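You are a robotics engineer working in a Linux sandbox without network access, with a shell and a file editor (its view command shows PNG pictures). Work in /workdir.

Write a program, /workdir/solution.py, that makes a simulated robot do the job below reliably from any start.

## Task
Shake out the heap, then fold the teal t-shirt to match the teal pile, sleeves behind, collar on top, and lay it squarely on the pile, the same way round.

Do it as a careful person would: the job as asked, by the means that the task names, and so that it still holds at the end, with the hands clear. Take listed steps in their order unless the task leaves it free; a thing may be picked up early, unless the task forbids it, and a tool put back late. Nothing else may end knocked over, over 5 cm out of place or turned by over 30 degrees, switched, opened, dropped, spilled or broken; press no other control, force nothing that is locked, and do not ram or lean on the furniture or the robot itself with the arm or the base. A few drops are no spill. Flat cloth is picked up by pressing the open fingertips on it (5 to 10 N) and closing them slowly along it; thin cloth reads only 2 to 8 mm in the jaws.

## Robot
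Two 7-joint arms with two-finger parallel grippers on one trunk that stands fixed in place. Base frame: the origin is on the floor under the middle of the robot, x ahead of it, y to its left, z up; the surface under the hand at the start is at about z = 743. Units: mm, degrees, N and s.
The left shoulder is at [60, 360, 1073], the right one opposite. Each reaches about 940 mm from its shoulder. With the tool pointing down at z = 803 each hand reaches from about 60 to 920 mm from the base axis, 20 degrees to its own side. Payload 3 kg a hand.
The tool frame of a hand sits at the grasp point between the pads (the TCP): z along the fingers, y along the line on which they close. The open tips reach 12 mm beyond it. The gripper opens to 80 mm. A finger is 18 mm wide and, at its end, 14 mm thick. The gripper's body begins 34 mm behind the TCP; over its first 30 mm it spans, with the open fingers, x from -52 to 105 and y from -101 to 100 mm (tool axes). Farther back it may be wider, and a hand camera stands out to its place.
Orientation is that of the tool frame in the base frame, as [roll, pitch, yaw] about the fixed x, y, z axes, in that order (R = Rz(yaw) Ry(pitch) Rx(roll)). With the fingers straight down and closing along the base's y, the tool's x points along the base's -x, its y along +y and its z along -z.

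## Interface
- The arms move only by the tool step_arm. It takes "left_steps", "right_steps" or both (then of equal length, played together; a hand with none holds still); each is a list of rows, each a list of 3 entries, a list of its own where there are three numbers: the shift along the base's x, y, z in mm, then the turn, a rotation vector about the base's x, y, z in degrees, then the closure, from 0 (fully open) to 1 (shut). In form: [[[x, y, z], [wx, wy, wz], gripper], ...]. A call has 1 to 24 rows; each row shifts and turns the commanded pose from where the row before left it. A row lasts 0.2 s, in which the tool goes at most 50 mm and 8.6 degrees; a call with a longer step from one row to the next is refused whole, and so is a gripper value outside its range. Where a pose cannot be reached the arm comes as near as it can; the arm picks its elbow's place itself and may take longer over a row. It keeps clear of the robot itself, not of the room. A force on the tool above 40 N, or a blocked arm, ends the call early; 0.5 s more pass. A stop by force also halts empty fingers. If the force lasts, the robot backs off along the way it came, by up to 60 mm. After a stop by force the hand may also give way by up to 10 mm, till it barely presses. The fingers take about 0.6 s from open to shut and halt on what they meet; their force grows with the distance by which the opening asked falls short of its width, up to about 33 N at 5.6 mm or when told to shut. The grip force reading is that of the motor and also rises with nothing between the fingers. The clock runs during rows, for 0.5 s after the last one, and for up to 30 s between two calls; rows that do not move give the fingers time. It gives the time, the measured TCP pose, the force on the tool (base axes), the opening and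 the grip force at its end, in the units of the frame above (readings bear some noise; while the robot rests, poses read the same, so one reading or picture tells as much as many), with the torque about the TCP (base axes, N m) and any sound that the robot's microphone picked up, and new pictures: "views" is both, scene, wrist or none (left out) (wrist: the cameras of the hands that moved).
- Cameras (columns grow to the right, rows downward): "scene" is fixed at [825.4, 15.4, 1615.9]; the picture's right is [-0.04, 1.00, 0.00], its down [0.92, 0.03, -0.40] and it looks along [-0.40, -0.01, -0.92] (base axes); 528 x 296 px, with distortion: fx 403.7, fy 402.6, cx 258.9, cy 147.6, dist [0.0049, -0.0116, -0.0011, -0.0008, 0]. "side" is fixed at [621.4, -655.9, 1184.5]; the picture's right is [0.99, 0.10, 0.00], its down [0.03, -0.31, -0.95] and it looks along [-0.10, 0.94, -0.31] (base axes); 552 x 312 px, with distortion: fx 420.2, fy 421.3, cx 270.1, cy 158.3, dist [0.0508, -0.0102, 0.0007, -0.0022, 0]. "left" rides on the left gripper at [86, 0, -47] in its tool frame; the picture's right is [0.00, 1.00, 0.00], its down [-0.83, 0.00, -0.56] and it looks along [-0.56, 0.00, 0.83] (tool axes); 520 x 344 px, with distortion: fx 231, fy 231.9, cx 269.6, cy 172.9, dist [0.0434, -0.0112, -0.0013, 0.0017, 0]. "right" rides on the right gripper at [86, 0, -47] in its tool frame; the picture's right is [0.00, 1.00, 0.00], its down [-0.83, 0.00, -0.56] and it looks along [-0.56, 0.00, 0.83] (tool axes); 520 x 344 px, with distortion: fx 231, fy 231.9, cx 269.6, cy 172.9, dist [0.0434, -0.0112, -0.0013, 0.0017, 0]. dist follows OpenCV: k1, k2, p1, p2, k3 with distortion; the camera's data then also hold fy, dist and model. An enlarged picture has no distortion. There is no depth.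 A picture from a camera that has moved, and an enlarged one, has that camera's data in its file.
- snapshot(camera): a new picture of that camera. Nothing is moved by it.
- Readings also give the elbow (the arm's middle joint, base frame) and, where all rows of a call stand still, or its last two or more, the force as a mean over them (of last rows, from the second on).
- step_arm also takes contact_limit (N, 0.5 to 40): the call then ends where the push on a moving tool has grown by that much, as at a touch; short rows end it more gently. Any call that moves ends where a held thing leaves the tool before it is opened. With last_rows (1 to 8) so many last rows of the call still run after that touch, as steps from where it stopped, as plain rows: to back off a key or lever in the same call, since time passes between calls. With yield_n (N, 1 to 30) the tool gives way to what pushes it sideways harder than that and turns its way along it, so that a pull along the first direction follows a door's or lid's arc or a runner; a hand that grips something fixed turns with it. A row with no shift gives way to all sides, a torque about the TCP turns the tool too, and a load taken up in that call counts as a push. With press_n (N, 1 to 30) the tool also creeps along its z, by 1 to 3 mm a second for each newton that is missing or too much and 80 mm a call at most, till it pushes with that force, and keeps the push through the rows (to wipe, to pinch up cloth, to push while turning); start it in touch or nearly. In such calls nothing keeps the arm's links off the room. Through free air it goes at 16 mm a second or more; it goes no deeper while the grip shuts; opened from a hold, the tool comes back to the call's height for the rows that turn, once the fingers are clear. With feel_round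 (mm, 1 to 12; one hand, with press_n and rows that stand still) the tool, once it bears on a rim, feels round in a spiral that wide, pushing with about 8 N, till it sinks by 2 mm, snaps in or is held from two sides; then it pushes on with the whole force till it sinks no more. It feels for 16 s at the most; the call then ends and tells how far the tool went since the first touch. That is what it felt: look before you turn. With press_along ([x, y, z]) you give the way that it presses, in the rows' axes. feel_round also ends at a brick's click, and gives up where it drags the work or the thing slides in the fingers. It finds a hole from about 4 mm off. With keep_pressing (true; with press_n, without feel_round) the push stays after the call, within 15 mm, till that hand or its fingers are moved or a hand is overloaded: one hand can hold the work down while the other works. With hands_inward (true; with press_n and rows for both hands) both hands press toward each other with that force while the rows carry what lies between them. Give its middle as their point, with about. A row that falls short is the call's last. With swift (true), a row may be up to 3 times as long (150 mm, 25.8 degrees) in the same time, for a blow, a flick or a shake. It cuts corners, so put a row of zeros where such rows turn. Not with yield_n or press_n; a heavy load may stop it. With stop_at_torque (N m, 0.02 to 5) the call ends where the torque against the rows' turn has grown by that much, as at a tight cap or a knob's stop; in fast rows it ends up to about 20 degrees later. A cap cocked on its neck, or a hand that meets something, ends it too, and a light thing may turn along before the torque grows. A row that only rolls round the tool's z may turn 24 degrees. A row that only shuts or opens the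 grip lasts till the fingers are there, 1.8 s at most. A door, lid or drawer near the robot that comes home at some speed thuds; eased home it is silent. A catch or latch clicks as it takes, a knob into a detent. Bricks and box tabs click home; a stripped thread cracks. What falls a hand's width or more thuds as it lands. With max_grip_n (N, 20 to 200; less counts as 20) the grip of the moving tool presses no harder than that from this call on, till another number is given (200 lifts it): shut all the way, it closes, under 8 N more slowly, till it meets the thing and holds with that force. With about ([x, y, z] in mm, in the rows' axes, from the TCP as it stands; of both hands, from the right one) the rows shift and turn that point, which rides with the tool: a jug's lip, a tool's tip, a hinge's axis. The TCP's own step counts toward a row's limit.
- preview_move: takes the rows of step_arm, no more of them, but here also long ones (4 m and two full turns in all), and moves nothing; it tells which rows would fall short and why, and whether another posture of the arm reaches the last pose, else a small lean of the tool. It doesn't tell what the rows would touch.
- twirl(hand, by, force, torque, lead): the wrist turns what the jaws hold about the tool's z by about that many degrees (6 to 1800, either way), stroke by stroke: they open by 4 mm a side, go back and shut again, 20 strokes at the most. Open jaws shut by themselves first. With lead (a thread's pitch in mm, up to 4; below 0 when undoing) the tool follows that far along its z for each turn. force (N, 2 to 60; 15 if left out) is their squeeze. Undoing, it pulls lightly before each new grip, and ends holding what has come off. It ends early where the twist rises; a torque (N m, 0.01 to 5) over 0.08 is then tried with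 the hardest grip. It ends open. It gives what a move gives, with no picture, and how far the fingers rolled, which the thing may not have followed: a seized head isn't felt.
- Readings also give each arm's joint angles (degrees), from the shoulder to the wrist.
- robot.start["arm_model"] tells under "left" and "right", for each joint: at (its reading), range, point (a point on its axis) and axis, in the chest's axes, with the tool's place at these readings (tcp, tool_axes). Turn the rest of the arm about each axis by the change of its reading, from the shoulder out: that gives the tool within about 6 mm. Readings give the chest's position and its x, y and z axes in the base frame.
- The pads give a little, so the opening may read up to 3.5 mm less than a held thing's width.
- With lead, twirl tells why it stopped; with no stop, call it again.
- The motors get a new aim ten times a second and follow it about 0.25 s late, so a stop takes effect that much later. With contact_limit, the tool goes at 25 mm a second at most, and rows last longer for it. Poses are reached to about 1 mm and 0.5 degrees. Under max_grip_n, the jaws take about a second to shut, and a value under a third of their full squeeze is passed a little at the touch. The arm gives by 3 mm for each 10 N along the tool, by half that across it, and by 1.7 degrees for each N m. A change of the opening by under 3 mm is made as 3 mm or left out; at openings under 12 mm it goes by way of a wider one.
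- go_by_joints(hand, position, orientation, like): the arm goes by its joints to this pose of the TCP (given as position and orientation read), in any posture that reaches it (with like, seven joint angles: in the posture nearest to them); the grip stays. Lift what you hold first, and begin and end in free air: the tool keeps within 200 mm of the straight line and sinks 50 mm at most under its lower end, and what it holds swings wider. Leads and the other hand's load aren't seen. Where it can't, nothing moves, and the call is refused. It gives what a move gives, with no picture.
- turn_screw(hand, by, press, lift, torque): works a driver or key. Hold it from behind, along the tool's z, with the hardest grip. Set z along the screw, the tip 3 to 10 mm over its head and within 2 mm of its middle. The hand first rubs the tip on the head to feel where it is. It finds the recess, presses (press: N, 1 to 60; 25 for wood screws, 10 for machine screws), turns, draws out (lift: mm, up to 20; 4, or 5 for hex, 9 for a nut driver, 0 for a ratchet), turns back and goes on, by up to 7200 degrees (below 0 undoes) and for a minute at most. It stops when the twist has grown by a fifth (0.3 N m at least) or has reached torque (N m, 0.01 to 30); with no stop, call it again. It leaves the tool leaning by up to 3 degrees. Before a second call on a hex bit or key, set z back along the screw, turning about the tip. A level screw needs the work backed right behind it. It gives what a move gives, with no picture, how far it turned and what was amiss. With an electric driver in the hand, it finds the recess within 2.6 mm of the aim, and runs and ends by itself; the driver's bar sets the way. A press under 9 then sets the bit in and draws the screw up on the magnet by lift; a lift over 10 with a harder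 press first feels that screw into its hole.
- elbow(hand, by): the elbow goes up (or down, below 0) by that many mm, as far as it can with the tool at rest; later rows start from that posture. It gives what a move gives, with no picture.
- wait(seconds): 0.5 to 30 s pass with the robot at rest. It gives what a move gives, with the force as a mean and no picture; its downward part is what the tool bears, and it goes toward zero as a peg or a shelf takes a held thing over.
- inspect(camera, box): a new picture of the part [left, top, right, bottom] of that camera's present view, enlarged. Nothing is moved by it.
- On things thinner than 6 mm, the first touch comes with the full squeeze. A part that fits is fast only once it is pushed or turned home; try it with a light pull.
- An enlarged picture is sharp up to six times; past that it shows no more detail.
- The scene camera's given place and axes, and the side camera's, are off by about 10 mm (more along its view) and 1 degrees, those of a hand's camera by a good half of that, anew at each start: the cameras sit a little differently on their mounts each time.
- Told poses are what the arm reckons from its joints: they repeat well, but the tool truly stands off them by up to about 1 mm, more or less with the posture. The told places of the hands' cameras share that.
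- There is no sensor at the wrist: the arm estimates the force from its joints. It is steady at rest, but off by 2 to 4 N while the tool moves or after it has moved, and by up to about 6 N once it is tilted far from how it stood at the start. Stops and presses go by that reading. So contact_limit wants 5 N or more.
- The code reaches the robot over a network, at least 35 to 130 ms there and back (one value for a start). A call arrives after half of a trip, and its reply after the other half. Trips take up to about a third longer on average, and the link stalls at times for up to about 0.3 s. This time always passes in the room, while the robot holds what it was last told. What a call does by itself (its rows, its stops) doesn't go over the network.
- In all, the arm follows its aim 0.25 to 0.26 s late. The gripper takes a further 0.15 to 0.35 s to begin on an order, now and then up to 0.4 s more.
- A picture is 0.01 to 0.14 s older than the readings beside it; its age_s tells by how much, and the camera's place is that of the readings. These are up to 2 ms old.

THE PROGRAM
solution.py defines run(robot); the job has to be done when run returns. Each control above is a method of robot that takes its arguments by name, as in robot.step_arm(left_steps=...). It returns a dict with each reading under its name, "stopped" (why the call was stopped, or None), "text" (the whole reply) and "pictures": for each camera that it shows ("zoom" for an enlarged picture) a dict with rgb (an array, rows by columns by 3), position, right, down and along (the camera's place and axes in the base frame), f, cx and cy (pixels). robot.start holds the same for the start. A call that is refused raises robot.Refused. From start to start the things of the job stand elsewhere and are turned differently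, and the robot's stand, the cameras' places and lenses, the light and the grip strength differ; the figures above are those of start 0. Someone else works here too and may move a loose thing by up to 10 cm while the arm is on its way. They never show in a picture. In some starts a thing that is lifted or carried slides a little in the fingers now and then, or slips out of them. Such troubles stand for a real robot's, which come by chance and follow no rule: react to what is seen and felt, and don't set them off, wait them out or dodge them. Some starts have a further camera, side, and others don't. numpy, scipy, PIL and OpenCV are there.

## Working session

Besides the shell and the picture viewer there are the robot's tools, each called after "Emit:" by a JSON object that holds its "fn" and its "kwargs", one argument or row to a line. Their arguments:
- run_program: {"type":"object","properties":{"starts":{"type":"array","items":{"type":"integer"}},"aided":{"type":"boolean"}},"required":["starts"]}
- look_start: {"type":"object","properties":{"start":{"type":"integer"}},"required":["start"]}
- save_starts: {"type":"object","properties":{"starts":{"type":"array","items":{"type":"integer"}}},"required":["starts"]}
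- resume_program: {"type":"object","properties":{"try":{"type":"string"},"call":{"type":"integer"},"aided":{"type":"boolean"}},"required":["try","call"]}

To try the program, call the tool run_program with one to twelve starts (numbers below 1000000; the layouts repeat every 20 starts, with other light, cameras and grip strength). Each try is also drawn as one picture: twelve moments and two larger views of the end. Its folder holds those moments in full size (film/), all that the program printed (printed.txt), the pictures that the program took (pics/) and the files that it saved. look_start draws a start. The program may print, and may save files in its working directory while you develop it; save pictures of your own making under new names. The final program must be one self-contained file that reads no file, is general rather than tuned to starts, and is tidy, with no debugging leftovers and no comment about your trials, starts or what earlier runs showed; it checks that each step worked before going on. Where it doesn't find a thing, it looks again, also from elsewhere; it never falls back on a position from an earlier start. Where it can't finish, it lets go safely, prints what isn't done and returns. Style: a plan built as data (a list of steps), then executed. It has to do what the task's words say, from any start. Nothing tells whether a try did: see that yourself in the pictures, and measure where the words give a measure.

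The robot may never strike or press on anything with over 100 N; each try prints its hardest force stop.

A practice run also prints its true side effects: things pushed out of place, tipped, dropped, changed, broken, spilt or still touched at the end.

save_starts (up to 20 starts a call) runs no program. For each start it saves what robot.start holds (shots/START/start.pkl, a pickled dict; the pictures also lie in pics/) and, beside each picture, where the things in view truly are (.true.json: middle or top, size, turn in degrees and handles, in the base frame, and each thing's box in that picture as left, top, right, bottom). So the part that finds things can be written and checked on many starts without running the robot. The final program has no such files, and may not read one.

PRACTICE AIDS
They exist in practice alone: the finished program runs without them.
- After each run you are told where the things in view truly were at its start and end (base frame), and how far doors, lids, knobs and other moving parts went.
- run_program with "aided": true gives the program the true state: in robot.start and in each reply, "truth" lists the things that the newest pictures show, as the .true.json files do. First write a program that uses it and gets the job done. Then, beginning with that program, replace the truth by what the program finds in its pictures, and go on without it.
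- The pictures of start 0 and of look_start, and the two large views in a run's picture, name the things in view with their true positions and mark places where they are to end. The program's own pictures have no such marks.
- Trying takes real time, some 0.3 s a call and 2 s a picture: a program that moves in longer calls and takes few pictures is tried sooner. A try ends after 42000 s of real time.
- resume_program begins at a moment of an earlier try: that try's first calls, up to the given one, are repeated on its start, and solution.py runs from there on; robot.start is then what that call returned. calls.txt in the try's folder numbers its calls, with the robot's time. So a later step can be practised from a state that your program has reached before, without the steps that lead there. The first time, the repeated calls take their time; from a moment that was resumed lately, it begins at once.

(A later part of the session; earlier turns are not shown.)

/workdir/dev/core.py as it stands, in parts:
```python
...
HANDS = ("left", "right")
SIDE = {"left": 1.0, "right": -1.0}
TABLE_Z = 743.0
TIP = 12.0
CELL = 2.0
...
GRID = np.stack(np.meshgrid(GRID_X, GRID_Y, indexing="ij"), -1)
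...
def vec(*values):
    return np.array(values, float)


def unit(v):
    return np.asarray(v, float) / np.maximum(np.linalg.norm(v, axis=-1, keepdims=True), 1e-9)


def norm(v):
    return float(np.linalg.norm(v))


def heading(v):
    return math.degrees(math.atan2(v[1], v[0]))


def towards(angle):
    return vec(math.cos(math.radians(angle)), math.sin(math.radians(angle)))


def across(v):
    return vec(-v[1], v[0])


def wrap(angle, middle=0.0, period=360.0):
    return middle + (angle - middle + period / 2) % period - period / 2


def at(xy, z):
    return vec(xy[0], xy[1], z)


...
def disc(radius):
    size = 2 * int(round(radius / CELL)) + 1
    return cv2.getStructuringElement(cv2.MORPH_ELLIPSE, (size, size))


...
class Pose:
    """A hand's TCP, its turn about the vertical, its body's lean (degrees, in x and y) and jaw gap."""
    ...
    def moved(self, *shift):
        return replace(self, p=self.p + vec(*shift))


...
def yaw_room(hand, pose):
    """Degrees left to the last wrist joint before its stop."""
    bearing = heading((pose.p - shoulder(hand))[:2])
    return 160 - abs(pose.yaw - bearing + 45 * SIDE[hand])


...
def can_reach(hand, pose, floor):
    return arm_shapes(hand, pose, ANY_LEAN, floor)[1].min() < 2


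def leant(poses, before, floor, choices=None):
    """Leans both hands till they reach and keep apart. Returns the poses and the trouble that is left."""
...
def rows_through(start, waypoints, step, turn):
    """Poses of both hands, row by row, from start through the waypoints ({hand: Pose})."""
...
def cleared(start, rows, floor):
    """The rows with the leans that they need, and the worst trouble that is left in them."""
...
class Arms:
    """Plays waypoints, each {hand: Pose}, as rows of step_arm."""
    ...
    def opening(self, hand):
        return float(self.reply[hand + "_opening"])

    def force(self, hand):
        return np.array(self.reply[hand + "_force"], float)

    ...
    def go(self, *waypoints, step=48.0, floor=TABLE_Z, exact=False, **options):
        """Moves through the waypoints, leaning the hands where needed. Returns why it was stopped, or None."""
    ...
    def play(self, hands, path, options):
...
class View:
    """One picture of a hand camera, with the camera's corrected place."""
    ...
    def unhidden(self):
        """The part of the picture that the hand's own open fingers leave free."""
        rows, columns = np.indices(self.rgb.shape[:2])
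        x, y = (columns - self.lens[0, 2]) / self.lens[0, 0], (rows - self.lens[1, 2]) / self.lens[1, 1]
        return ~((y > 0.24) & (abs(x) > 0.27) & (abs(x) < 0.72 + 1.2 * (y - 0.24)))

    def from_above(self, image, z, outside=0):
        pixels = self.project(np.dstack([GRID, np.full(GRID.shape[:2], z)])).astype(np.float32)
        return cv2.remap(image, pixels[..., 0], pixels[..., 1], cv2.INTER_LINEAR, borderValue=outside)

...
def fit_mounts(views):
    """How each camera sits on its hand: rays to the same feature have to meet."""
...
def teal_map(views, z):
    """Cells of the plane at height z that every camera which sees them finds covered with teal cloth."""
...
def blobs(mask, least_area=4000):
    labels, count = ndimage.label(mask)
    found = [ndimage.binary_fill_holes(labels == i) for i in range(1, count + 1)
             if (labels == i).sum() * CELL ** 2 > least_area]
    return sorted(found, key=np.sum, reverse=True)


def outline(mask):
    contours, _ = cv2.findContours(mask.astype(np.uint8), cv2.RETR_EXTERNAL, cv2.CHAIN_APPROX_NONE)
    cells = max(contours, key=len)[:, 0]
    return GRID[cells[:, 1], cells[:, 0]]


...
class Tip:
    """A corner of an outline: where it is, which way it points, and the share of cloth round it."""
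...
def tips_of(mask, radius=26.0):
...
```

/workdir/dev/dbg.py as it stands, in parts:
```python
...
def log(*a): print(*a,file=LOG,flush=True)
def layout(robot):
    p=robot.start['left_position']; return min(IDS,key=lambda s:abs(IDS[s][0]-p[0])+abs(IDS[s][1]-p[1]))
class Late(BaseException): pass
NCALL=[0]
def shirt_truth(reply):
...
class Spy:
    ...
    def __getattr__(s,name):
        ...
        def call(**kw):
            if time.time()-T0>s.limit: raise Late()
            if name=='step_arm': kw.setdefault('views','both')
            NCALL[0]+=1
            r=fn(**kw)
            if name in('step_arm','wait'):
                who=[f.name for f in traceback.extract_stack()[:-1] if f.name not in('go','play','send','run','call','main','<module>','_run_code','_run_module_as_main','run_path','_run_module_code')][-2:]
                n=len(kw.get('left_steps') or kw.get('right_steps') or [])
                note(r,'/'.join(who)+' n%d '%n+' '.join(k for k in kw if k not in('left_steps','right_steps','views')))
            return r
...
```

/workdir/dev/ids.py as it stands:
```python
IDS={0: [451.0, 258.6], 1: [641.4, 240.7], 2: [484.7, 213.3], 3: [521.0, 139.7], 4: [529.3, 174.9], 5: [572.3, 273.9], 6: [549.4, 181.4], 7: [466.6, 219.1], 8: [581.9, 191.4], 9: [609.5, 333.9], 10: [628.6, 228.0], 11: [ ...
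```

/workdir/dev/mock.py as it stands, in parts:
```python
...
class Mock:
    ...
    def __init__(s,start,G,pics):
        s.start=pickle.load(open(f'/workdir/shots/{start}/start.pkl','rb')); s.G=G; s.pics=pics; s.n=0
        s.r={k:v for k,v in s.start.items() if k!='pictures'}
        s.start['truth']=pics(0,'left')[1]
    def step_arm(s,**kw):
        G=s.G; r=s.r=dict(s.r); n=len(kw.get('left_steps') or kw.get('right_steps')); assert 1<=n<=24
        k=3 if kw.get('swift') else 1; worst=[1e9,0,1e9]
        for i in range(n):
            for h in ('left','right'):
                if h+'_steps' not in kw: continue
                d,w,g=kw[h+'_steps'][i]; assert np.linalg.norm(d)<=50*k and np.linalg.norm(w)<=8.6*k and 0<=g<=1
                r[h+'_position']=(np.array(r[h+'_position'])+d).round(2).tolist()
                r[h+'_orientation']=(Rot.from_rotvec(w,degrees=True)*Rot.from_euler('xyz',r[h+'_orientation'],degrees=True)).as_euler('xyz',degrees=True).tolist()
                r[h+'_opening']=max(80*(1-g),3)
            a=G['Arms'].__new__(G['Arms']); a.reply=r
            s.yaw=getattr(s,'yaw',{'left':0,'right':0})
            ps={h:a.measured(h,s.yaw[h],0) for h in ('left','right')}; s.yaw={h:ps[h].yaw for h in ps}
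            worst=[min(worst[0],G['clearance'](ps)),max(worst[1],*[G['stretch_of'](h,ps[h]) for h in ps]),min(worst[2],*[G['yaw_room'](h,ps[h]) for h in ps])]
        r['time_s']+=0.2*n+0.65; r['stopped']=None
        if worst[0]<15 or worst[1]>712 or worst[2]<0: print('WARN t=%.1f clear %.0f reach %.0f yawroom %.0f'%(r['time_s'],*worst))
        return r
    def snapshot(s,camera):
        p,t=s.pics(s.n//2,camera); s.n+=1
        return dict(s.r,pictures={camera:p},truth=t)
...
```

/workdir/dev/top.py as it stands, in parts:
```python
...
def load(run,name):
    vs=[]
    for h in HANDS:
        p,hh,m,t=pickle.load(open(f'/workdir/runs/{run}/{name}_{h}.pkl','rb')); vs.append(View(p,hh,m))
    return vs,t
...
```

View /workdir/v/z.png

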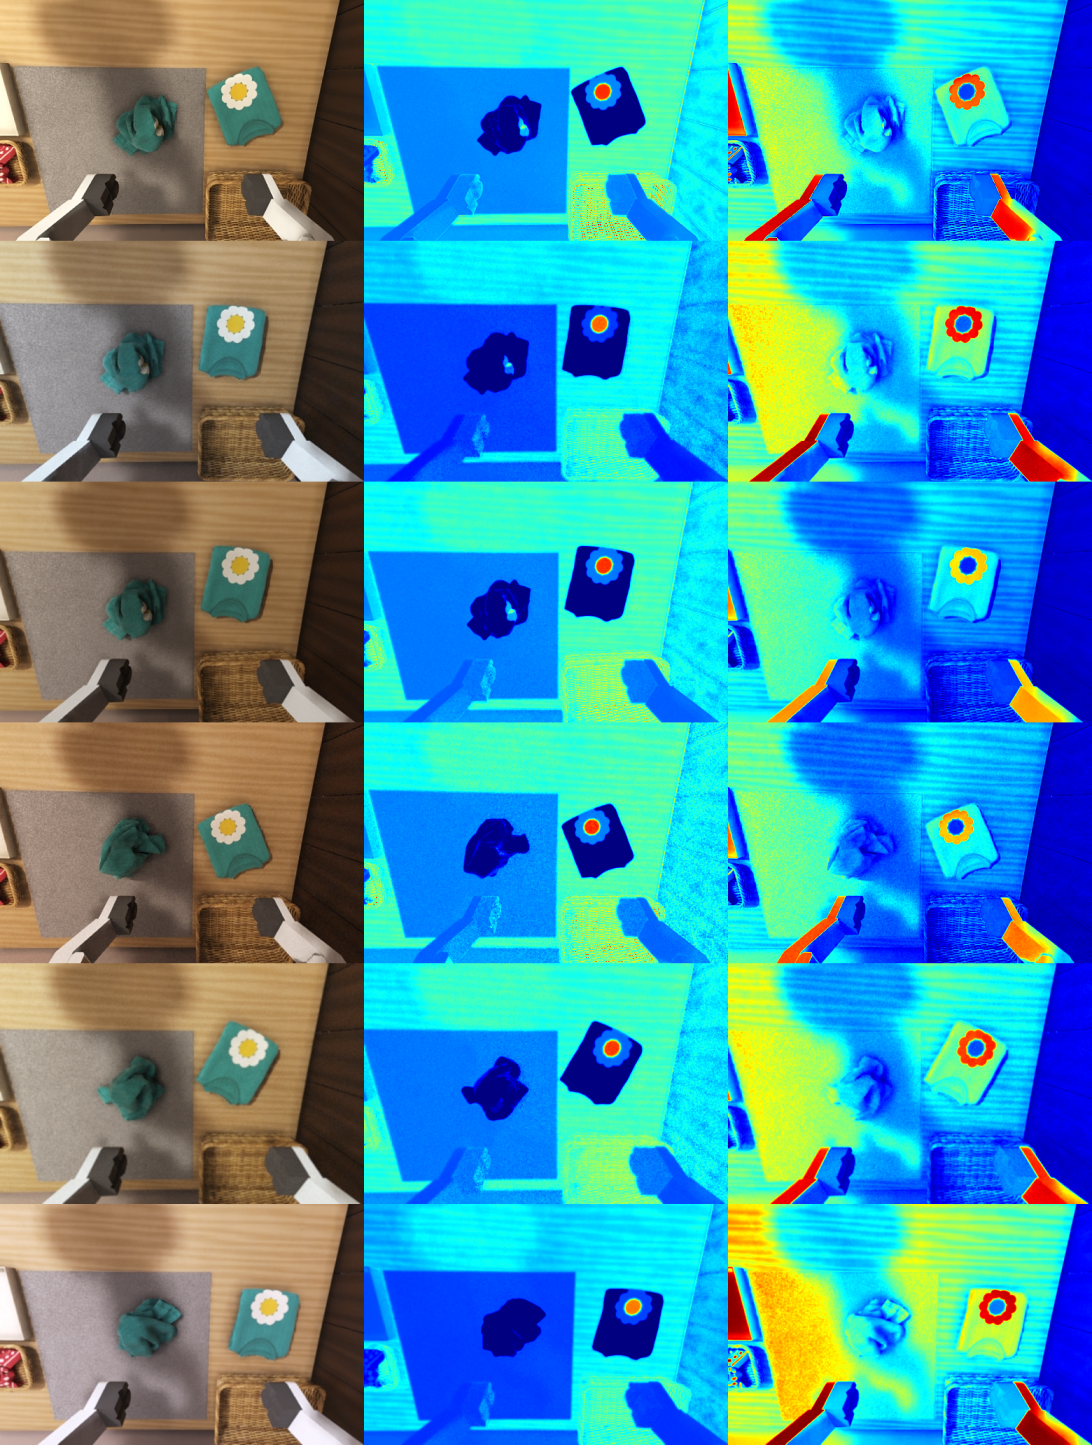

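```bash
cd /workdir; cat > dev/moves.py <<'E'


# ---------------------------------------------------------------- two-handed moves

@dataclass(frozen=True)
class Grip:
    """A pinch: its place, the heading of the cloth's edge from it, the line of closing, and the lean along that."""
    xy: np.ndarray
    out: float
    closing: float
    gap: float = 34.0
    tilt: float = 0.0
    base: float = TABLE_Z

    def pose(self, half_turns):
        tilt = math.radians(abs(self.tilt))
        z = self.base + TIP * math.cos(tilt) + (self.gap / 2 + 14) * math.sin(tilt)
        lean = towards(self.closing) * self.tilt
        return Pose(at(self.xy + unit(lean) * TIP * math.sin(tilt), z + 7), wrap(self.closing - 90) + 180 * half_turns,
                    tuple(lean), self.gap)


@dataclass(frozen=True)
class Hold:
    """Both hands on one cloth: the point between them, the heading from the right one to the left, their distance."""
    middle: np.ndarray
    line: float
    span: float
    twists: dict

    @classmethod
    def of(cls, poses):
        left, right = (poses[hand].p for hand in HANDS)
        line = wrap(heading(left - right), 90)
        return cls((left + right) / 2, line, norm((left - right)[:2]), {hand: poses[hand].yaw - line for hand in HANDS})

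    def poses(self, lean=(0.0, 0.0)):
        return {hand: Pose(self.middle + at(SIDE[hand] * self.span / 2 * towards(self.line), 0),
                           self.line + self.twists[hand], tuple(lean), 0.0) for hand in HANDS}

    def to(self, xy, z, **changes):
        return replace(self, middle=at(xy, z), **changes)

    def way_to(self, goal):
        """Waypoints on which the hands keep their distance while the line between them turns."""
        count = 1 + int(abs(goal.line - self.line) // 20)
        return [Hold(self.middle + (goal.middle - self.middle) * t, self.line + (goal.line - self.line) * t,
                     self.span + (goal.span - self.span) * t,
                     {hand: self.twists[hand] * (1 - t) + goal.twists[hand] * t for hand in HANDS}).poses()
                for t in np.arange(1, count + 1) / count]


def choose_pinch(grips, route):
    """Which hand takes which grip, and which way round, so that the route after it can be followed."""
    plans = []
    for order in itertools.permutations(list(grips) + [None] * (2 - len(grips))):
        taken = {hand: grip for hand, grip in zip(HANDS, order) if grip}
        for half_turns in itertools.product((-1, 0, 1), repeat=len(taken)):
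            pinch = {hand: taken[hand].pose(turns) for hand, turns in zip(taken, half_turns)}
            waypoints = route(pinch, taken)
            if min(yaw_room(hand, point[hand]) for point in [pinch] + waypoints for hand in point) < 0:
                continue
            sideways = {hand: np.outer(np.arange(-24, 25, 4) * (hand in taken),
                                       towards(taken[hand].closing + 90) if hand in taken else vec(0, 0)) for hand in HANDS}
            start = {**PARKED, **pinch}
            start, trouble = leant(start, start, max(grip.base for grip in grips), sideways)
            path, worst = cleared(start, rows_through(start, waypoints, 130, 45), TABLE_Z)
            leans = np.mean([norm(poses[hand].lean) for poses in [start] + path for hand in HANDS])
            turning = sum(abs(pinch[hand].yaw) for hand in pinch)
            plans.append((max(trouble, worst), 0.1 * leans + 0.003 * turning, {hand: start[hand] for hand in taken}, taken))
    if not plans:
        return math.inf, None, None
    trouble, _, pinch, taken = min(plans, key=lambda plan: plan[0] + plan[1])
    return trouble, pinch, taken


PARKED = {hand: Pose(vec(470, 400 * SIDE[hand], 1120)) for hand in HANDS}


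def hanging(pinch, taken, xy, z, line):
    """The hold in which the cloth hangs with both pinched tips pointing outward."""
    hold = Hold.of(pinch)
    twists = {hand: hold.twists[hand] + wrap(hold.line + 90 - 90 * SIDE[hand] - taken[hand].out) for hand in HANDS}
    return hold.to(xy, z, line=line, twists=twists)


def laying(hold, start, end):
    """Waypoints that lower hanging cloth onto the table while they draw it from start to end."""
    way = unit(end - start)
    slack = hold.span * 0.95
    return [hold.to(start, 1185).poses(), hold.to(end - 35 * way, TABLE_Z + 50, span=slack).poses(),
            hold.to(end, TABLE_Z + 27, span=slack).poses()]


def folding(pinch, targets, top, arch=0.7, lean=20.0):
    """Waypoints that carry each pinched point over in an arch to its target."""
    waypoints = []
    for t in (0.12, 0.3, 0.5, 0.7, 0.88, 1.0):
        waypoints.append({})
        for hand, pose in pinch.items():
            way = targets[hand] - pose.p[:2]
            rise = arch * norm(way) / 2 * math.sin(math.pi * t) ** 0.8
            z = pose.p[2] + (top - pose.p[2]) * t ** 0.5 + rise
            waypoints[-1][hand] = Pose(at(pose.p[:2] + way * t, z), pose.yaw,
                                       tuple(np.array(pose.lean) * (1 - t) + unit(way) * lean * t), 0.0)
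    return waypoints
E
cat > tmp/f.py <<'E'
import sys,time; sys.path.insert(0,'/workdir/dev')
exec(open('/workdir/dev/core.py').read()+open('/workdir/dev/moves.py').read())
def show(r): return '%3.0f'%r[0] if r[1] else 'inf'
def det(r): return {h:(p.p.round().tolist(),round(p.yaw),np.round(p.lean).tolist()) for h,p in r[1].items()}
def test(cx,yh,hd,verbose=False):
    u=towards(hd); w=across(u); H=vec(cx,yh+205)-205*u
    P=lambda s,a:H+u*s+w*a
    out=[]
    for line in (hd-90,hd+90):
        tips=[Grip(vec(615,20),45,135),Grip(vec(615,-270),-45,45)]
        def route(pinch,taken):
            h0=Hold.of(pinch); 
            if h0.line<0 or h0.line>180: return [{'left':Pose(vec(0,0,0),999)}]
            h=hanging(pinch,taken,P(410,0),1185,line)
            return h0.to(h0.middle,900).way_to(h)+laying(h,P(440,0),P(15,0))
        r=choose_pinch(tips,route); out.append(r)
    for sg in (1,-1):
      for cl in (0,90):
        g=[Grip(P(20,sg*138),0,hd+cl),Grip(P(305,sg*228),0,hd+cl)]
        def route(pinch,taken):
            return folding(pinch,{h:t.xy-2*w*((t.xy-H)@w-sg*97) for h,t in taken.items()},770,lean=0)
        out.append(choose_pinch(g,route))
    for tilt in (0,9):
        g=[Grip(P(10,sg*76),hd+180,hd+180,44,tilt) for sg in (1,-1)]
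        out.append(choose_pinch(g,lambda pinch,taken:folding(pinch,{h:t.xy+u*365 for h,t in taken.items()},780)))
    g=[Grip(P(385,sg*76),hd,hd,50,15) for sg in (1,-1)]
    def route(pinch,taken):
        h0=Hold.of(pinch)
        if abs(wrap(h0.line-hd-90))>90: return [{'left':Pose(vec(0,0,0),999)}]
        up=h0.to(P(300,0),1030)
        return [up.poses()]+up.way_to(h0.to(vec(510,290),1030,line=100))+[h0.to(vec(660,320),850,line=100).poses()]
    out.append(choose_pinch(g,route))
    print(cx,yh,hd,' '.join(show(r) for r in out))
    if verbose:
        for r in out: print('   ',det(r) if r[1] else None)
t=time.time()
test(500,-280,90,True); print(time.time()-t)
for hd in (80,90,100):
  for cx in (480,520):
    for yh in (-330,-290,-250): test(cx,yh,hd)
E
python3 tmp/f.py
```

```text
500 -280 90   0   0   0   0   0   0   0   0   0
    {'left': ([615.0, 20.0, 762.0], -135, [-0.0, 0.0]), 'right': ([615.0, -270.0, 762.0], 135, [0.0, 0.0])}
    {'left': ([615.0, 20.0, 762.0], -135, [-0.0, 0.0]), 'right': ([615.0, -270.0, 762.0], -45, [0.0, 0.0])}
    {'left': ([272.0, 25.0, 762.0], 0, [0.0, 0.0]), 'right': ([362.0, -260.0, 762.0], 0, [0.0, 0.0])}
    {'left': ([272.0, 25.0, 762.0], -90, [-0.0, 0.0]), 'right': ([362.0, -260.0, 762.0], -90, [-0.0, 0.0])}
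    {'left': ([728.0, 25.0, 762.0], 0, [0.0, 0.0]), 'right': ([638.0, -260.0, 762.0], 0, [0.0, 0.0])}
    {'left': ([728.0, 25.0, 762.0], -90, [-0.0, 0.0]), 'right': ([638.0, -260.0, 762.0], -90, [-0.0, 0.0])}
    {'left': ([424.0, -270.0, 762.0], 0, [-20.0, 0.0]), 'right': ([576.0, -270.0, 762.0], 0, [8.0, -0.0])}
    {'left': ([424.0, -272.0, 767.0], 0, [-20.0, -9.0]), 'right': ([576.0, -272.0, 767.0], 0, [8.0, -9.0])}
    {'left': ([424.0, 108.0, 772.0], 0, [-4.0, 15.0]), 'right': ([576.0, 108.0, 772.0], 180, [8.0, 15.0])}
3.508479118347168
480 -330 80   9   0   0   0   0   0   0   0   0
480 -290 80   0   0   0   0   0   0   0   0   0
480 -250 80   1   0   0   0   0   0   0   0   0
520 -330 80  29   0   0   0   0  21   0   0   0
520 -290 80   2   0   0   0   0   4   0   0   0
520 -250 80   0   0   0   0   0   0   0   0   0
480 -330 90  14   0   0   0   0   0   0   0   0
480 -290 90   0   0   0   0   0   0   0   0   0
480 -250 90   0   0   0   0   0   0   0   0   0
520 -330 90  38   0   0   0   0   0   0   0   0
520 -290 90   9   0   0   0   0   0   0   0   0
520 -250 90   0   0   0   0   0   0   0   0   0
480 -330 100  20   0   0   0   0   0   0  19   0
480 -290 100   1   0   0   0   0   0   0   0   0
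480 -250 100   0   0   0   0   0   0   0   0   0
520 -330 100  46   0   0   0   0   0   8  35   0
520 -290 100  18   0   0   0   0   0   0   1   0
520 -250 100   0   1   0   0   0   0   0   0   0
```

```bash
cd /workdir; cat > dev/job.py <<'E'


# ---------------------------------------------------------------- what the pictures show

@dataclass(frozen=True)
class Box:
    """A rectangle on the table; `along` points to the collar's end."""
    middle: np.ndarray
    along: np.ndarray
    length: float
    width: float

    @classmethod
    def round(cls, mask, rough_along=None):
        middle, size, angle = cv2.minAreaRect(outline(mask).astype(np.float32))
        if rough_along is None:
            rough_along = towards(angle + 90 * (size[1] > size[0]))
        quarter = int(np.argmax([towards(angle + 90 * i) @ rough_along for i in range(4)]))
        return cls(vec(*middle), towards(angle + 90 * quarter), size[quarter % 2] + CELL, size[1 - quarter % 2] + CELL)

    def point(self, ahead, aside):
        return self.middle + ahead * self.along + aside * across(self.along)

    def local(self, xy):
        return (xy - self.middle) @ self.along, (xy - self.middle) @ across(self.along)

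    def covers(self, xy, margin=0.0):
        ahead, aside = self.local(xy)
        return (abs(ahead) < self.length / 2 + margin) & (abs(aside) < self.width / 2 + margin)


def closed(mask, radius):
    return cv2.morphologyEx(mask.astype(np.uint8), cv2.MORPH_CLOSE, disc(radius)).astype(bool)


def yellow_map(views, z):
    found = np.zeros(GRID.shape[:2], bool)
    for view in views:
        rgb = view.rgb.astype(np.float32)
        warm = rgb[..., :2].min(-1)
        found |= view.from_above((warm - rgb[..., 2]) / (warm + rgb[..., 2] + 20) * view.unhidden(), z) > 0.37
    return cv2.morphologyEx(found.astype(np.uint8), cv2.MORPH_OPEN, disc(4)).astype(bool)


def find_pile(views):
    """The teal thing that fills its rectangle best. Its flower lies at the end opposite the collar."""
    yellow, found = yellow_map(views, PILE_Z), []
    for blob in blobs(closed(teal_map(views, PILE_Z), 12), 20000):
        box = Box.round(blob)
        flower = yellow & box.covers(GRID)
        if flower.sum() > 100 and 1.1 < box.length / box.width < 1.4:
            box = Box.round(blob, box.along * np.sign((box.middle - GRID[flower].mean(0)) @ box.along))
            found.append((blob.sum() * CELL ** 2 / (box.length * box.width), box))
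    return max(found, key=lambda entry: entry[0])[1] if found else None


PILE_Z = 782.0
SURVEY = [{"left": Pose(vec(590, 150, 1190), 0, (20, 0)), "right": Pose(vec(590, -290, 1190), 0, (20, 0))},
          {"left": Pose(vec(600, 300, 1060), -75, (0, -28)), "right": Pose(vec(600, -280, 1060), 75, (0, 28))},
          {"left": Pose(vec(520, 200, 1020), -20, (-15, 5)), "right": Pose(vec(520, -200, 1020), 20, (-15, -5))}]
LOOKS = [{"left": Pose(vec(570, 60, 1170), 0, (28, 0)), "right": Pose(vec(570, -240, 1170), 0, (28, 0))},
         {"left": Pose(vec(700, 60, 1120), 0, (16, 0)), "right": Pose(vec(700, -240, 1120), 0, (16, 0))}]


class Trouble(Exception):
    pass


class Job:
    def __init__(self, robot):
        self.robot, self.arms = robot, Arms(robot)
        self.mounts = {hand: np.zeros(6) for hand in HANDS}
        self.pile, self.let_go_at = None, []

    def views_from(self, *places):
        views = []
        for poses in places:
            self.arms.go(poses, step=100, swift=True)
            views += [View(self.robot.snapshot(camera=hand)["pictures"][hand], hand, self.mounts[hand]) for hand in poses]
        return views

    def shirt_in(self, views):
        found = blobs(closed(teal_map(views, TABLE_Z + 3) & ~self.pile.covers(GRID, 22), 8))
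        if not found:
            raise Trouble("the shirt is not in view")
        return found[0]

    def survey(self):
        views = self.views_from(*SURVEY)
        self.mounts = fit_mounts(views)
        self.pile = find_pile(views)
        return views

    def look_at_pile(self):
        views = self.views_from({"left": Pose(at(self.pile.middle + (45, 0), 1040), 0, (28, 0)), "right": PARKED["right"]})
        return views[:1]

    def pinch(self, grips, route, press=7):
        trouble, pinch, taken = choose_pinch(grips, route)
        if trouble > 25:
            raise Trouble("the hands cannot get there")
        arms = self.arms
        idle = {hand: PARKED[hand] for hand in HANDS if hand not in pinch}
        arms.go({**idle, **{hand: replace(pose, p=at(pose.p, 960)) for hand, pose in pinch.items()}}, step=100, swift=True)
        arms.go({hand: pose.moved(0, 0, 20) for hand, pose in pinch.items()}, pinch, exact=True)
        still = {hand: replace(arms.pose[hand], gap=arms.opening(hand)) for hand in pinch}
        arms.pose.update(still)
        arms.go(still, still, {hand: replace(pose, gap=0.0) for hand, pose in still.items()},
                exact=True, press_n=press, max_grip_n=GRIP_N)
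        return {hand: arms.pose[hand] for hand in pinch}, taken

    def carry(self, waypoints, step=90, **options):
        stopped = self.arms.go(*waypoints, step=step, swift=True, **options)
        if stopped or any(self.arms.opening(hand) < 0.8 for hand in waypoints[-1]):
            raise Trouble("the cloth is not held: %s" % stopped)

    def let_go(self, gap=34.0, back=(0.0, 0.0)):
        arms = self.arms
        opened = {hand: replace(pose, gap=gap) for hand, pose in arms.pose.items() if pose.gap < 1}
        if opened:
            self.let_go_at = [pose.p[:2] for pose in opened.values()]
            arms.go(opened, {hand: pose.moved(*back, 30) for hand, pose in opened.items()},
                    {hand: pose.moved(*back, 125) for hand, pose in opened.items()}, exact=True)

    def stretch(self, hold, widest):
        """Widens the hold till the cloth is taut."""
        arms = self.arms
        while hold.span < widest:
            wider = replace(hold, span=min(hold.span + 120, widest)).poses()
            stopped = arms.go({hand: replace(arms.pose[hand], p=wider[hand].p) for hand in HANDS},
                              step=10, exact=True, contact_limit=5)
            hold = replace(hold, span=Hold.of(arms.pose).span)
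            if stopped or (arms.force("right") - arms.force("left"))[:2] @ towards(hold.line) > 7 or hold.span > widest - 5:
                break
        return replace(hold, span=hold.span - 12)

    def spread(self, tips, line_for, start, end, widest, lay_step=48, inset=21.0):
        """Lifts the shirt by two tips, shakes it and lays it down, drawing it from start to end."""
        grips = [Grip(tip.xy - inset * tip.out, heading(tip.out), heading(tip.out) + 90, 34.0, 0.0, base_at(tip.xy)) for tip in tips]
        middle = vec(560, -60)

        def lift(pinch, taken):
            low = Hold.of(pinch)
            high = hanging(pinch, taken, middle, 1200, line_for(low, taken))
            return low.to(low.middle, 830), high

        def route(pinch, taken):
            low, high = lift(pinch, taken)
            return [low.poses()] + low.way_to(high) + laying(replace(high, span=max(high.span, 0.75 * widest)), start, end)

        low, high = lift(*self.pinch(grips, route))
        high = replace(high, span=high.span + (40 if widest > 400 else -20))
        self.carry([low.poses()] + low.way_to(high), step=110)
        high = self.stretch(high, widest)
        self.span = high.span
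        up, down = high.to(middle, 1250).poses(), high.to(middle, 1150).poses()
        lay = laying(high, start, end)
        self.carry([up, down, down, up, up, down, down, up, lay[0]], step=110)
        self.carry(lay[1:], step=lay_step)
        self.let_go()


def base_at(xy):
    return TABLE_Z if xy[0] > 490 else TABLE_Z - 3


GRIP_N = 20
E
cat > dev/c1.py <<'E'


VAR={0:(48,0,9,(15,50,10,7)),1:(90,90,9,(20,44,14,7)),3:(140,0,0,(10,44,14,10)),6:(48,90,0,(15,60,22,7)),
     14:(90,0,12,(20,36,8,10)),16:(140,90,12,(0,44,14,10)),4:(48,0,0,(12,60,14,7)),8:(90,90,9,(22,56,22,10)),9:(70,0,9,(15,40,10,7)),
     2:(70,0,9,(15,50,14,7)),5:(70,90,9,(15,50,14,7)),10:(70,0,9,(15,50,14,7))}
NLOOK=[0]
def keep(job,name,views):
    NLOOK[0]+=1
    t=LAST[0].get('truth')
    pickle.dump(([vars(v) for v in views],t),open('L%02d_%s.pkl'%(NLOOK[0],name),'wb'))
    return next((q for q in t or [] if q['name']=='teal t-shirt'),None)
def look(job,name):
    views=job.views_from(*LOOKS); t=keep(job,name,views)
    log('LOOK',NLOOK[0],name,t)
    return views,job.shirt_in(views),t
def lay_hem(job,tips,u,face_up,step,yh=None):
    yh=yh or float(np.clip(min(job.pile.point(a*115,b*95)[1] for a in(1,-1) for b in(1,-1))-445,-295,-260))
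    front=heading(u)+(0 if face_up else 180)
    job.spread(tips,lambda low,taken:wrap(low.line+(-90-front),90),vec(500,yh+445),vec(500,yh+15),330,step)
def fold_side(job,H,u,sg,sleeve,sleeve_out,cl,half=97.,hemw=157.):
    w=across(u); hd=heading(u); a=H+u*20+w*sg*(hemw-18); b=sleeve-20*sleeve_out
    grips=[Grip(p,0,hd+cl,30.,0.,base_at(p)) for p in (a,b)]
    route=lambda pinch,taken:folding(pinch,{h:t.xy-2*w*((t.xy-H)@w-sg*half) for h,t in taken.items()},TABLE_Z+30,lean=12)
    job.carry(route(*job.pinch(grips,route)),step=60); job.let_go()
def fold_hem(job,box,tilt):
    u=box.along; hd=heading(u)
    grips=[Grip(p,hd+180,hd+180,44.,tilt,base_at(p)+(0 if tilt else 4)) for p in (box.point(-box.length/2+12,sg*(box.width/2-18)) for sg in (1,-1))]
    route=lambda pinch,taken:folding(pinch,{h:t.xy+u*(box.length-12-32) for h,t in taken.items()},TABLE_Z+40)
    job.carry(route(*job.pinch(grips,route)),step=60); job.let_go()
def onto_pile(job,box,tilt,gap,inset,press):
    u=box.along; hd=heading(u); pile=job.pile; L=box.length-inset
    grips=[Grip(p,hd,hd,gap,tilt,base_at(p)+(0 if tilt else 8)) for p in (box.point(box.length/2-10-inset,sg*(box.width/2-20)) for sg in (1,-1))]
    near=-pile.length/2+2; floor=PILE_Z+14
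    def stages(pinch,taken):
        low=Hold.of(pinch); line=wrap(low.line+heading(pile.along)-hd,90)
        up=low.to(low.middle[:2]-u*90,PILE_Z+L+45)
        over=low.to(pile.point(near-15,0),PILE_Z+L+40,line=line)
        way=[]; right=None
        for t in np.linspace(0,1,9):
            poses=over.to(pile.point(near-15+t*(L+10),0),PILE_Z+32+(L-32)*(1-t)**0.85).poses()
            if right is None or can_reach('right',poses['right'],floor): right=poses['right']
            way.append({'left':poses['left'],'right':right})
        return [low.to(low.middle[:2]-u*15,TABLE_Z+70).poses(),up.poses()],up.way_to(over),way
    lift,travel,way=stages(*job.pinch(grips,lambda p,t:sum(stages(p,t),[]),press))
    job.carry(lift,step=70); job.carry(travel,step=70); job.carry(way,step=50,floor=floor); job.let_go()
def dry(job):
    global TABLE_Z,PILE_Z
    arms=job.arms; go=arms.go; play=arms.play
    def play2(hands,path,options):
        options={k:v for k,v in options.items() if k not in('press_n','contact_limit')}
        t=arms.reply['time_s']; st=play(hands,path,options)
        log('      rows',len(path),'extra %.1f'%(arms.reply['time_s']-t-0.2*len(path)),{h:(round(norm(np.array(arms.reply[h+'_position'])-path[-1][h].p)),round(path[-1][h].yaw),np.round(path[-1][h].lean).tolist()) for h in hands})
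        return st
    arms.play=play2; arms.opening=lambda h:max(float(arms.reply[h+'_opening']),2.)
    job.survey(); TABLE_Z+=125; PILE_Z+=40
    me=layout(job.robot); rot={0:0,1:25,2:-25,3:80,4:-80,9:0}[me]; yh={0:-280,1:-295,2:-260}[me%3]
    u=towards(180+rot); c=vec(640,-110); w=across(u)
    for face in (False,True):
        job.views_from(*LOOKS)
        try: lay_hem(job,[Tip(c+sg*157*w,unit(sg*w-u),.25) for sg in(1,-1)],u,face,70,yh)
        except Trouble as e: log('TROUBLE',e)
    H=vec(500,yh); u=vec(0,1)
    for sg in (1,-1):
        job.views_from(LOOKS[0]); fold_side(job,H,u,sg,H+u*310+across(u)*sg*248,across(u)*sg,90*(me%2))
    job.views_from(LOOKS[0]); fold_hem(job,Box(H+u*205,u,410,189),9)
    job.views_from(LOOKS[0]); onto_pile(job,Box(H+u*305,u,210,189),15,50,14,7)
def main(robot):
    job=Job(robot); me=layout(robot)
    if DRY: return dry(job)
    step,cl,hem_tilt,scoop=VAR[me]; log(me,VAR[me])
    views=job.survey(); t=keep(job,'survey',views); log(job.pile,job.mounts)
    pv=job.look_at_pile(); keep(job,'pile',pv); job.pile=find_pile(pv) or job.pile; log(job.pile)
    mask=job.shirt_in(views); hem_done=False
    for op in range(6):
        tips=tips_of(closed(mask,16)); C=np.array(t['own_corners'])[:,:2]; N=np.array(t['neck'][:2])
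        up=(C[1]-C[0])[0]*(N-C[0])[1]-(C[1]-C[0])[1]*(N-C[0])[0]>0
        near=[min(tips,key=lambda p:norm(p.xy-c)) for c in C[:2]]
        u=across(unit(C[0]-C[1])); u=u*np.sign(u@(GRID[mask].mean(0)-C[0]))
        log('tips',[(p.xy.tolist(),round(p.filled,2)) for p in tips],'yellow',(yellow_map(views,746)&closed(mask,50)).sum(),'up',up)
        if hem_done and not up and (N-C[0])@u>360 and norm(C[0]-C[1])>270: break
        try:
            if op and norm(C[0]-C[1])>255 and all(norm(p.xy-c)<35 for p,c in zip(near,C)):
                log('HEM OP'); lay_hem(job,near,u,u@across(C[1]-C[0])>0,step); hem_done=True
            else:
                pair=max(itertools.combinations(tips,2),key=lambda p:norm(p[0].xy-p[1].xy)-250*(p[0].filled+p[1].filled))
                if len(job.let_go_at)==2 and min(p[0] for p in job.let_go_at)<420:
                    a,b=job.let_go_at; n=across(unit(a-b))
                    far=max(tips,key=lambda p:abs((p.xy-a)@n)-200*p.filled)
                    old=[p for p in tips if min(norm(p.xy-a),norm(p.xy-b))<55 and norm(p.xy-far.xy)>170]
                    if old: pair=far,max(old,key=lambda p:norm(p.xy-far.xy)-900*p.filled)
                log('OP',pair); job.spread(pair,lambda low,taken:90.,vec(790,-100),vec(365,-100),600,70); hem_done=False
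            log('span',job.span)
        except Trouble as e:
            log('TROUBLE',e); job.let_go(); job.let_go_at=[]
        views,mask,t=look(job,'op%d'%op)
    else: return
    H=C[:2].mean(0); u=unit(u+unit(N-H)); w=across(u)
    for sg in (1,-1):
        edge=outline(mask); s,a=(edge-H)@u,(edge-H)@w*sg
        tip=edge[np.argmax(np.where(s>200,a+0.35*s,-1e9))]; pts=GRID[mask]; out=unit(tip-pts[np.linalg.norm(pts-tip,axis=1)<35].mean(0))
        hemw=float(np.max(a[(s>10)&(s<40)])); log('FOLD',sg,H,u,tip,out,hemw)
        fold_side(job,H,u,sg,tip,out,cl,hemw=hemw); views,mask,t=look(job,'side%d'%sg)
    box=Box.round(cv2.morphologyEx(mask.astype(np.uint8),cv2.MORPH_OPEN,disc(20)),u); log(box)
    fold_hem(job,box,hem_tilt); views,mask,t=look(job,'half')
    box=Box.round(cv2.morphologyEx(mask.astype(np.uint8),cv2.MORPH_OPEN,disc(20)),u); log(box)
    pv=job.look_at_pile(); keep(job,'pile',pv); job.pile=find_pile(pv) or job.pile; log(job.pile)
    onto_pile(job,box,*scoop)
    log(keep(job,'end',job.look_at_pile()+job.views_from(SURVEY[1])))
def run(robot):
    try: main(Spy(robot,5700))
    except Late: log('late')
    except Exception: log(traceback.format_exc()); print('error')
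E
python3 - <<'E'
s=open('/workdir/dev/dbg.py').read()
s=s.replace("NCALL=[0]","NCALL=[0]; LAST=[None]").replace("            r=fn(**kw)\n","            r=fn(**kw); LAST[0]=r\n").replace("[:90]","[:160]")
s=s.replace("not in('go','play'","not in('go','play2','carry','play'")
open('/workdir/dev/dbg.py','w').write(s)
s=open('/workdir/dev/mock.py').read()
a=s.index("            a=G['Arms']"); b=s.index("        r['time_s']+=")
s=s[:a]+s[b:]
s=s.replace("        if worst[0]<15 or worst[1]>712 or worst[2]<0: print('WARN t=%.1f clear %.0f reach %.0f yawroom %.0f'%(r['time_s'],*worst))\n","")
open('/workdir/dev/mock.py','w').write(s)
E
cat > dev/mk.sh <<'E'
#!/bin/bash
# usage: mk.sh main.py [extra line]
cd /workdir; (cat dev/core.py dev/moves.py dev/job.py dev/ids.py dev/dbg.py dev/$1; echo "$2") > solution.py
E
chmod +x dev/mk.sh; dev/mk.sh c1.py "DRY=True"
cat > tmp/m.py <<'E'
import sys,os,time; sys.path.insert(0,'/workdir/dev'); os.chdir('/workdir/tmp')
from mock import *
import importlib.util
for s in map(int,sys.argv[1:]):
    sp=importlib.util.spec_from_file_location('sol','/workdir/solution.py'); m=importlib.util.module_from_spec(sp); sys.modules['sol']=m; sp.loader.exec_module(m); G=vars(m)
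    def pics(i,h):
        p,hh,mm,t=pickle.load(open(f'/workdir/runs/004_start{s}/s{min(i,2)}_{h}.pkl','rb')) if i<4 or not os.path.exists(f'/workdir/runs/004_start{s}/a_{h}.pkl') else pickle.load(open(f'/workdir/runs/004_start{s}/a_{h}.pkl','rb'))
        return p,t
    t=time.time(); r=Mock(s,G,pics); G['run'](r); print(s,r.r['time_s'],time.time()-t)
    L=open('log.txt').read()
    if 'Traceback' in L: print(L[-900:])
    print([l for l in L.split('\n') if 'TROUBLE' in l])
E
python3 tmp/m.py 1 2 3 4 9 0; cut -c1-170 tmp/log.txt | grep -v '^      T' | tail -90
```

```text
1 51.050000000000004 3.0637598037719727
['TROUBLE the hands cannot get there', 'TROUBLE the hands cannot get there']
error
2 36.50000000000001 3.188114643096924
6.0, 20.0]), 'right': (0, 0, [16.0, 12.0])}
[46     3s   36.5] dry/views_from n4 swift | l [570, 60, 1169.99] F[0.0, 0.0, 0.0] o80.0 | r [570, -240, 1170.0] F[0.0, 0.0, 0.0] o80.0 
      rows 4 extra 0.7 {'left': (0, 0, [12.0, 8.0]), 'right': (0, 0, [28.0, 0.0])}
Traceback (most recent call last):
  File "/workdir/solution.py", line 787, in run
    try: main(Spy(robot,5700))
         ~~~~^^^^^^^^^^^^^^^^^
  File "/workdir/solution.py", line 746, in main
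    if DRY: return dry(job)
                   ~~~^^^^^
  File "/workdir/solution.py", line 743, in dry
    job.views_from(LOOKS[0]); onto_pile(job,Box(H+u*305,u,210,189),15,50,14,7)
                              ~~~~~~~~~^^^^^^^^^^^^^^^^^^^^^^^^^^^^^^^^^^^^^^^
  File "/workdir/solution.py", line 710, in onto_pile
    near=-pile.length/2+2; floor=PILE_Z+14
          ^^^^^^^^^^^
AttributeError: 'NoneType' object has no attribute 'length'


['TROUBLE the hands cannot get there', 'TROUBLE the hands cannot get there']
3 51.050000000000004 3.2448062896728516
['TROUBLE the hands cannot get there', 'TROUBLE the hands cannot get there']
4 49.45000000000002 4.182039976119995
['TROUBLE the hands cannot get there', 'TROUBLE the hands cannot get there']
9 51.650000000000006 3.2188925743103027
['TROUBLE the hands cannot get there', 'TROUBLE the hands cannot get there']
error
0 36.7 3.1927547454833984
16.0, 20.0]), 'right': (0, 0, [16.0, 12.0])}
[46     3s   36.7] dry/views_from n4 swift | l [570, 60, 1170.0] F[0.0, 0.0, 0.0] o80.0 | r [570, -240, 1170.0] F[0.0, 0.0, 0.0] o80.0 
      rows 4 extra 0.7 {'left': (0, 0, [12.0, 8.0]), 'right': (0, 0, [28.0, 0.0])}
Traceback (most recent call last):
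  File "/workdir/solution.py", line 787, in run
    try: main(Spy(robot,5700))
         ~~~~^^^^^^^^^^^^^^^^^
  File "/workdir/solution.py", line 746, in main
    if DRY: return dry(job)
                   ~~~^^^^^
  File "/workdir/solution.py", line 743, in dry
    job.views_from(LOOKS[0]); onto_pile(job,Box(H+u*305,u,210,189),15,50,14,7)
                              ~~~~~~~~~^^^^^^^^^^^^^^^^^^^^^^^^^^^^^^^^^^^^^^^
  File "/workdir/solution.py", line 710, in onto_pile
    near=-pile.length/2+2; floor=PILE_Z+14
          ^^^^^^^^^^^
AttributeError: 'NoneType' object has no attribute 'length'


['TROUBLE the hands cannot get there', 'TROUBLE the hands cannot get there']
[1     0s    1.2] survey/views_from n3 swift | l [590, 150, 1190.0] F[0.0, 0.0, 0.0] o80.0 | r [590, -290, 1190.0] F[0.0, 0.0, 0.0] o80.0 
      rows 3 extra 0.6 {'left': (0, 0, [20.0, 0.0]), 'right': (0, 0, [20.0, 0.0])}
[4     0s    2.9] survey/views_from n5 swift | l [600, 300, 1060.0] F[0.0, 0.0, 0.0] o80.0 | r [600, -280, 1060.0] F[0.0, 0.0, 0.0] o80.0 
      rows 5 extra 0.6 {'left': (0, -75, [0.0, -28.0]), 'right': (0, 75, [0.0, 28.0])}
[7     0s    4.3] survey/views_from n4 swift | l [520, 200, 1020.0] F[0.0, 0.0, 0.0] o80.0 | r [520, -200, 1020.0] F[0.0, 0.0, 0.0] o80.0 
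      rows 4 extra 0.6 {'left': (0, -20, [-15.0, -3.0]), 'right': (0, 20, [-15.0, 3.0])}
[10     1s    5.6] dry/views_from n3 swift | l [570, 60, 1170.0] F[0.0, 0.0, 0.0] o80.0 | r [570, -240, 1170.0] F[0.0, 0.0, 0.0] o80.0 
      rows 3 extra 0.6 {'left': (0, 0, [20.0, 0.0]), 'right': (0, 0, [20.0, 0.0])}
[13     1s    6.6] dry/views_from n2 swift | l [700, 60, 1120.0] F[0.0, 0.0, 0.0] o80.0 | r [700, -240, 1120.0] F[0.0, 0.0, 0.0] o80.0 
      rows 2 extra 0.6 {'left': (0, 0, [8.0, 0.0]), 'right': (0, 0, [16.0, 0.0])}
TROUBLE the hands cannot get there
[16     1s    7.7] dry/views_from n2 swift | l [570, 60, 1170.0] F[0.0, 0.0, 0.0] o80.0 | r [570, -240, 1170.0] F[0.0, 0.0, 0.0] o80.0 
      rows 2 extra 0.6 {'left': (0, 0, [20.0, 0.0]), 'right': (0, 0, [28.0, 0.0])}
[19     1s    8.8] dry/views_from n2 swift | l [700, 60, 1120.0] F[0.0, 0.0, 0.0] o80.0 | r [700, -240, 1120.0] F[0.0, 0.0, 0.0] o80.0 
      rows 2 extra 0.7 {'left': (0, 0, [8.0, 0.0]), 'right': (0, 0, [16.0, 0.0])}
TROUBLE the hands cannot get there
[22     1s    9.8] dry/views_from n2 swift | l [570, 60, 1170.0] F[0.0, 0.0, 0.0] o80.0 | r [570, -240, 1170.0] F[0.0, 0.0, 0.0] o80.0 
      rows 2 extra 0.7 {'left': (0, 0, [20.0, 0.0]), 'right': (0, 0, [28.0, 0.0])}
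[25     2s   11.2] fold_side/pinch n4 swift | l [272, 30, 960.0] F[0.0, 0.0, 0.0] o30.0 | r [361, -260, 960.0] F[0.0, 0.0, 0.0] o30.0 
      rows 4 extra 0.6 {'left': (0, 0, [0.0, 0.0]), 'right': (0, 0, [0.0, 0.0])}
[26     2s   12.5] fold_side/pinch n3  | l [272, 30, 884.0] F[0.0, 0.0, 0.0] o30.0 | r [361, -260, 884.0] F[0.0, 0.0, 0.0] o30.0 
      rows 3 extra 0.6 {'left': (0, 0, [0.0, 0.0]), 'right': (0, 0, [0.0, 0.0])}
[27     2s   13.8] fold_side/pinch n3 max_grip_n | l [272, 30, 884.0] F[0.0, 0.0, 0.0] o3.0 | r [361, -260, 884.0] F[0.0, 0.0, 0.0] o3.0 
      rows 3 extra 0.6 {'left': (0, 0, [0.0, -0.0]), 'right': (0, 0, [0.0, 0.0])}
[28     2s   15.8] dry/fold_side n7 swift | l [534, 30, 898.01] F[0.0, 0.0, 0.0] o3.0 | r [445, -260, 898.01] F[0.0, 0.0, 0.0] o3.0 
      rows 7 extra 0.7 {'left': (0, 0, [12.0, 0.0]), 'right': (0, 0, [12.0, 0.0])}
[29     2s   17.2] fold_side/let_go n4  | l [534, 30, 1023.01] F[0.0, 0.0, 0.0] o34.0 | r [445, -260, 1023.01] F[0.0, 0.0, 0.0] o34.0 
      rows 4 extra 0.6 {'left': (0, 0, [12.0, 0.0]), 'right': (0, 0, [12.0, 0.0])}
[30     2s   18.3] dry/views_from n2 swift | l [570, 60, 1170.01] F[0.0, 0.0, 0.0] o80.0 | r [570, -240, 1170.01] F[0.0, 0.0, 0.0] o80.0 
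      rows 2 extra 0.7 {'left': (0, 0, [28.0, 0.0]), 'right': (0, 0, [28.0, 0.0])}
[33     2s   19.6] fold_side/pinch n3 swift | l [728, 30, 960.01] F[0.0, 0.0, 0.0] o30.0 | r [639, -260, 960.01] F[0.0, 0.0, 0.0] o30.0 
      rows 3 extra 0.6 {'left': (0, 0, [8.0, 0.0]), 'right': (0, 0, [8.0, 0.0])}
[34     2s   20.8] fold_side/pinch n3  | l [728, 30, 887.01] F[0.0, 0.0, 0.0] o30.0 | r [639, -260, 887.01] F[0.0, 0.0, 0.0] o30.0 
      rows 3 extra 0.6 {'left': (0, 0, [0.0, 0.0]), 'right': (0, 0, [0.0, 0.0])}
[35     2s   22.1] fold_side/pinch n3 max_grip_n | l [728, 30, 887.01] F[0.0, 0.0, 0.0] o3.0 | r [639, -260, 887.01] F[0.0, 0.0, 0.0] o3.0 
      rows 3 extra 0.6 {'left': (0, 0, [0.0, -0.0]), 'right': (0, 0, [0.0, 0.0])}
[36     2s   24.1] dry/fold_side n7 swift | l [466, 30, 897.98] F[0.0, 0.0, 0.0] o3.0 | r [555, -260, 898.0] F[0.0, 0.0, 0.0] o3.0 
      rows 7 extra 0.7 {'left': (0, 0, [-12.0, 0.0]), 'right': (0, 0, [-12.0, 0.0])}
[37     2s   25.6] fold_side/let_go n4  | l [466, 30, 1022.98] F[0.0, 0.0, 0.0] o34.0 | r [555, -260, 1023.0] F[0.0, 0.0, 0.0] o34.0 
      rows 4 extra 0.6 {'left': (0, 0, [-12.0, 0.0]), 'right': (0, 0, [-12.0, 0.0])}
[38     2s   26.6] dry/views_from n2 swift | l [570, 60, 1170.0] F[0.0, 0.0, 0.0] o80.0 | r [570, -240, 1170.0] F[0.0, 0.0, 0.0] o80.0 
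      rows 2 extra 0.7 {'left': (0, 0, [12.0, 0.0]), 'right': (0, 0, [12.0, 0.0])}
[41     3s   28.2] fold_hem/pinch n5 swift | l [424, -270, 960.0] F[0.0, 0.0, 0.0] o44.0 | r [576, -270, 960.0] F[0.0, 0.0, 0.0] o44.0 
      rows 5 extra 0.6 {'left': (0, 0, [-28.0, -1.0]), 'right': (0, 0, [32.0, -9.0])}
[42     3s   29.5] fold_hem/pinch n3  | l [424, -270, 889.48] F[0.0, 0.0, 0.0] o44.0 | r [576, -270, 892.48] F[0.0, 0.0, 0.0] o44.0 
      rows 3 extra 0.6 {'left': (0, 0, [-20.0, -9.0]), 'right': (0, 0, [24.0, -9.0])}
[43     3s   30.8] fold_hem/pinch n3 max_grip_n | l [424, -270, 889.48] F[0.0, 0.0, 0.0] o3.0 | r [576, -270, 892.48] F[0.0, 0.0, 0.0] o3.0 
      rows 3 extra 0.6 {'left': (0, 0, [-20.0, -9.0]), 'right': (0, 0, [24.0, -9.0])}
[44     3s   33.8] dry/fold_hem n12 swift | l [424, 98, 908.0] F[0.0, 0.0, 0.0] o3.0 | r [576, 98, 908.0] F[0.0, 0.0, 0.0] o3.0 
      rows 12 extra 0.6 {'left': (0, 0, [-16.0, 20.0]), 'right': (0, 0, [16.0, 12.0])}
[45     3s   35.2] fold_hem/let_go n4  | l [424, 98, 1033.0] F[0.0, 0.0, 0.0] o34.0 | r [576, 98, 1033.0] F[0.0, 0.0, 0.0] o34.0 
      rows 4 extra 0.7 {'left': (0, 0, [-16.0, 20.0]), 'right': (0, 0, [16.0, 12.0])}
[46     3s   36.7] dry/views_from n4 swift | l [570, 60, 1170.0] F[0.0, 0.0, 0.0] o80.0 | r [570, -240, 1170.0] F[0.0, 0.0, 0.0] o80.0 
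      rows 4 extra 0.7 {'left': (0, 0, [12.0, 8.0]), 'right': (0, 0, [28.0, 0.0])}
Traceback (most recent call last):
  File "/workdir/solution.py", line 787, in run
    try: main(Spy(robot,5700))
         ~~~~^^^^^^^^^^^^^^^^^
  File "/workdir/solution.py", line 746, in main
    if DRY: return dry(job)
                   ~~~^^^^^
  File "/workdir/solution.py", line 743, in dry
    job.views_from(LOOKS[0]); onto_pile(job,Box(H+u*305,u,210,189),15,50,14,7)
                              ~~~~~~~~~^^^^^^^^^^^^^^^^^^^^^^^^^^^^^^^^^^^^^^^
  File "/workdir/solution.py", line 710, in onto_pile
    near=-pile.length/2+2; floor=PILE_Z+14
          ^^^^^^^^^^^
AttributeError: 'NoneType' object has no attribute 'length'
```

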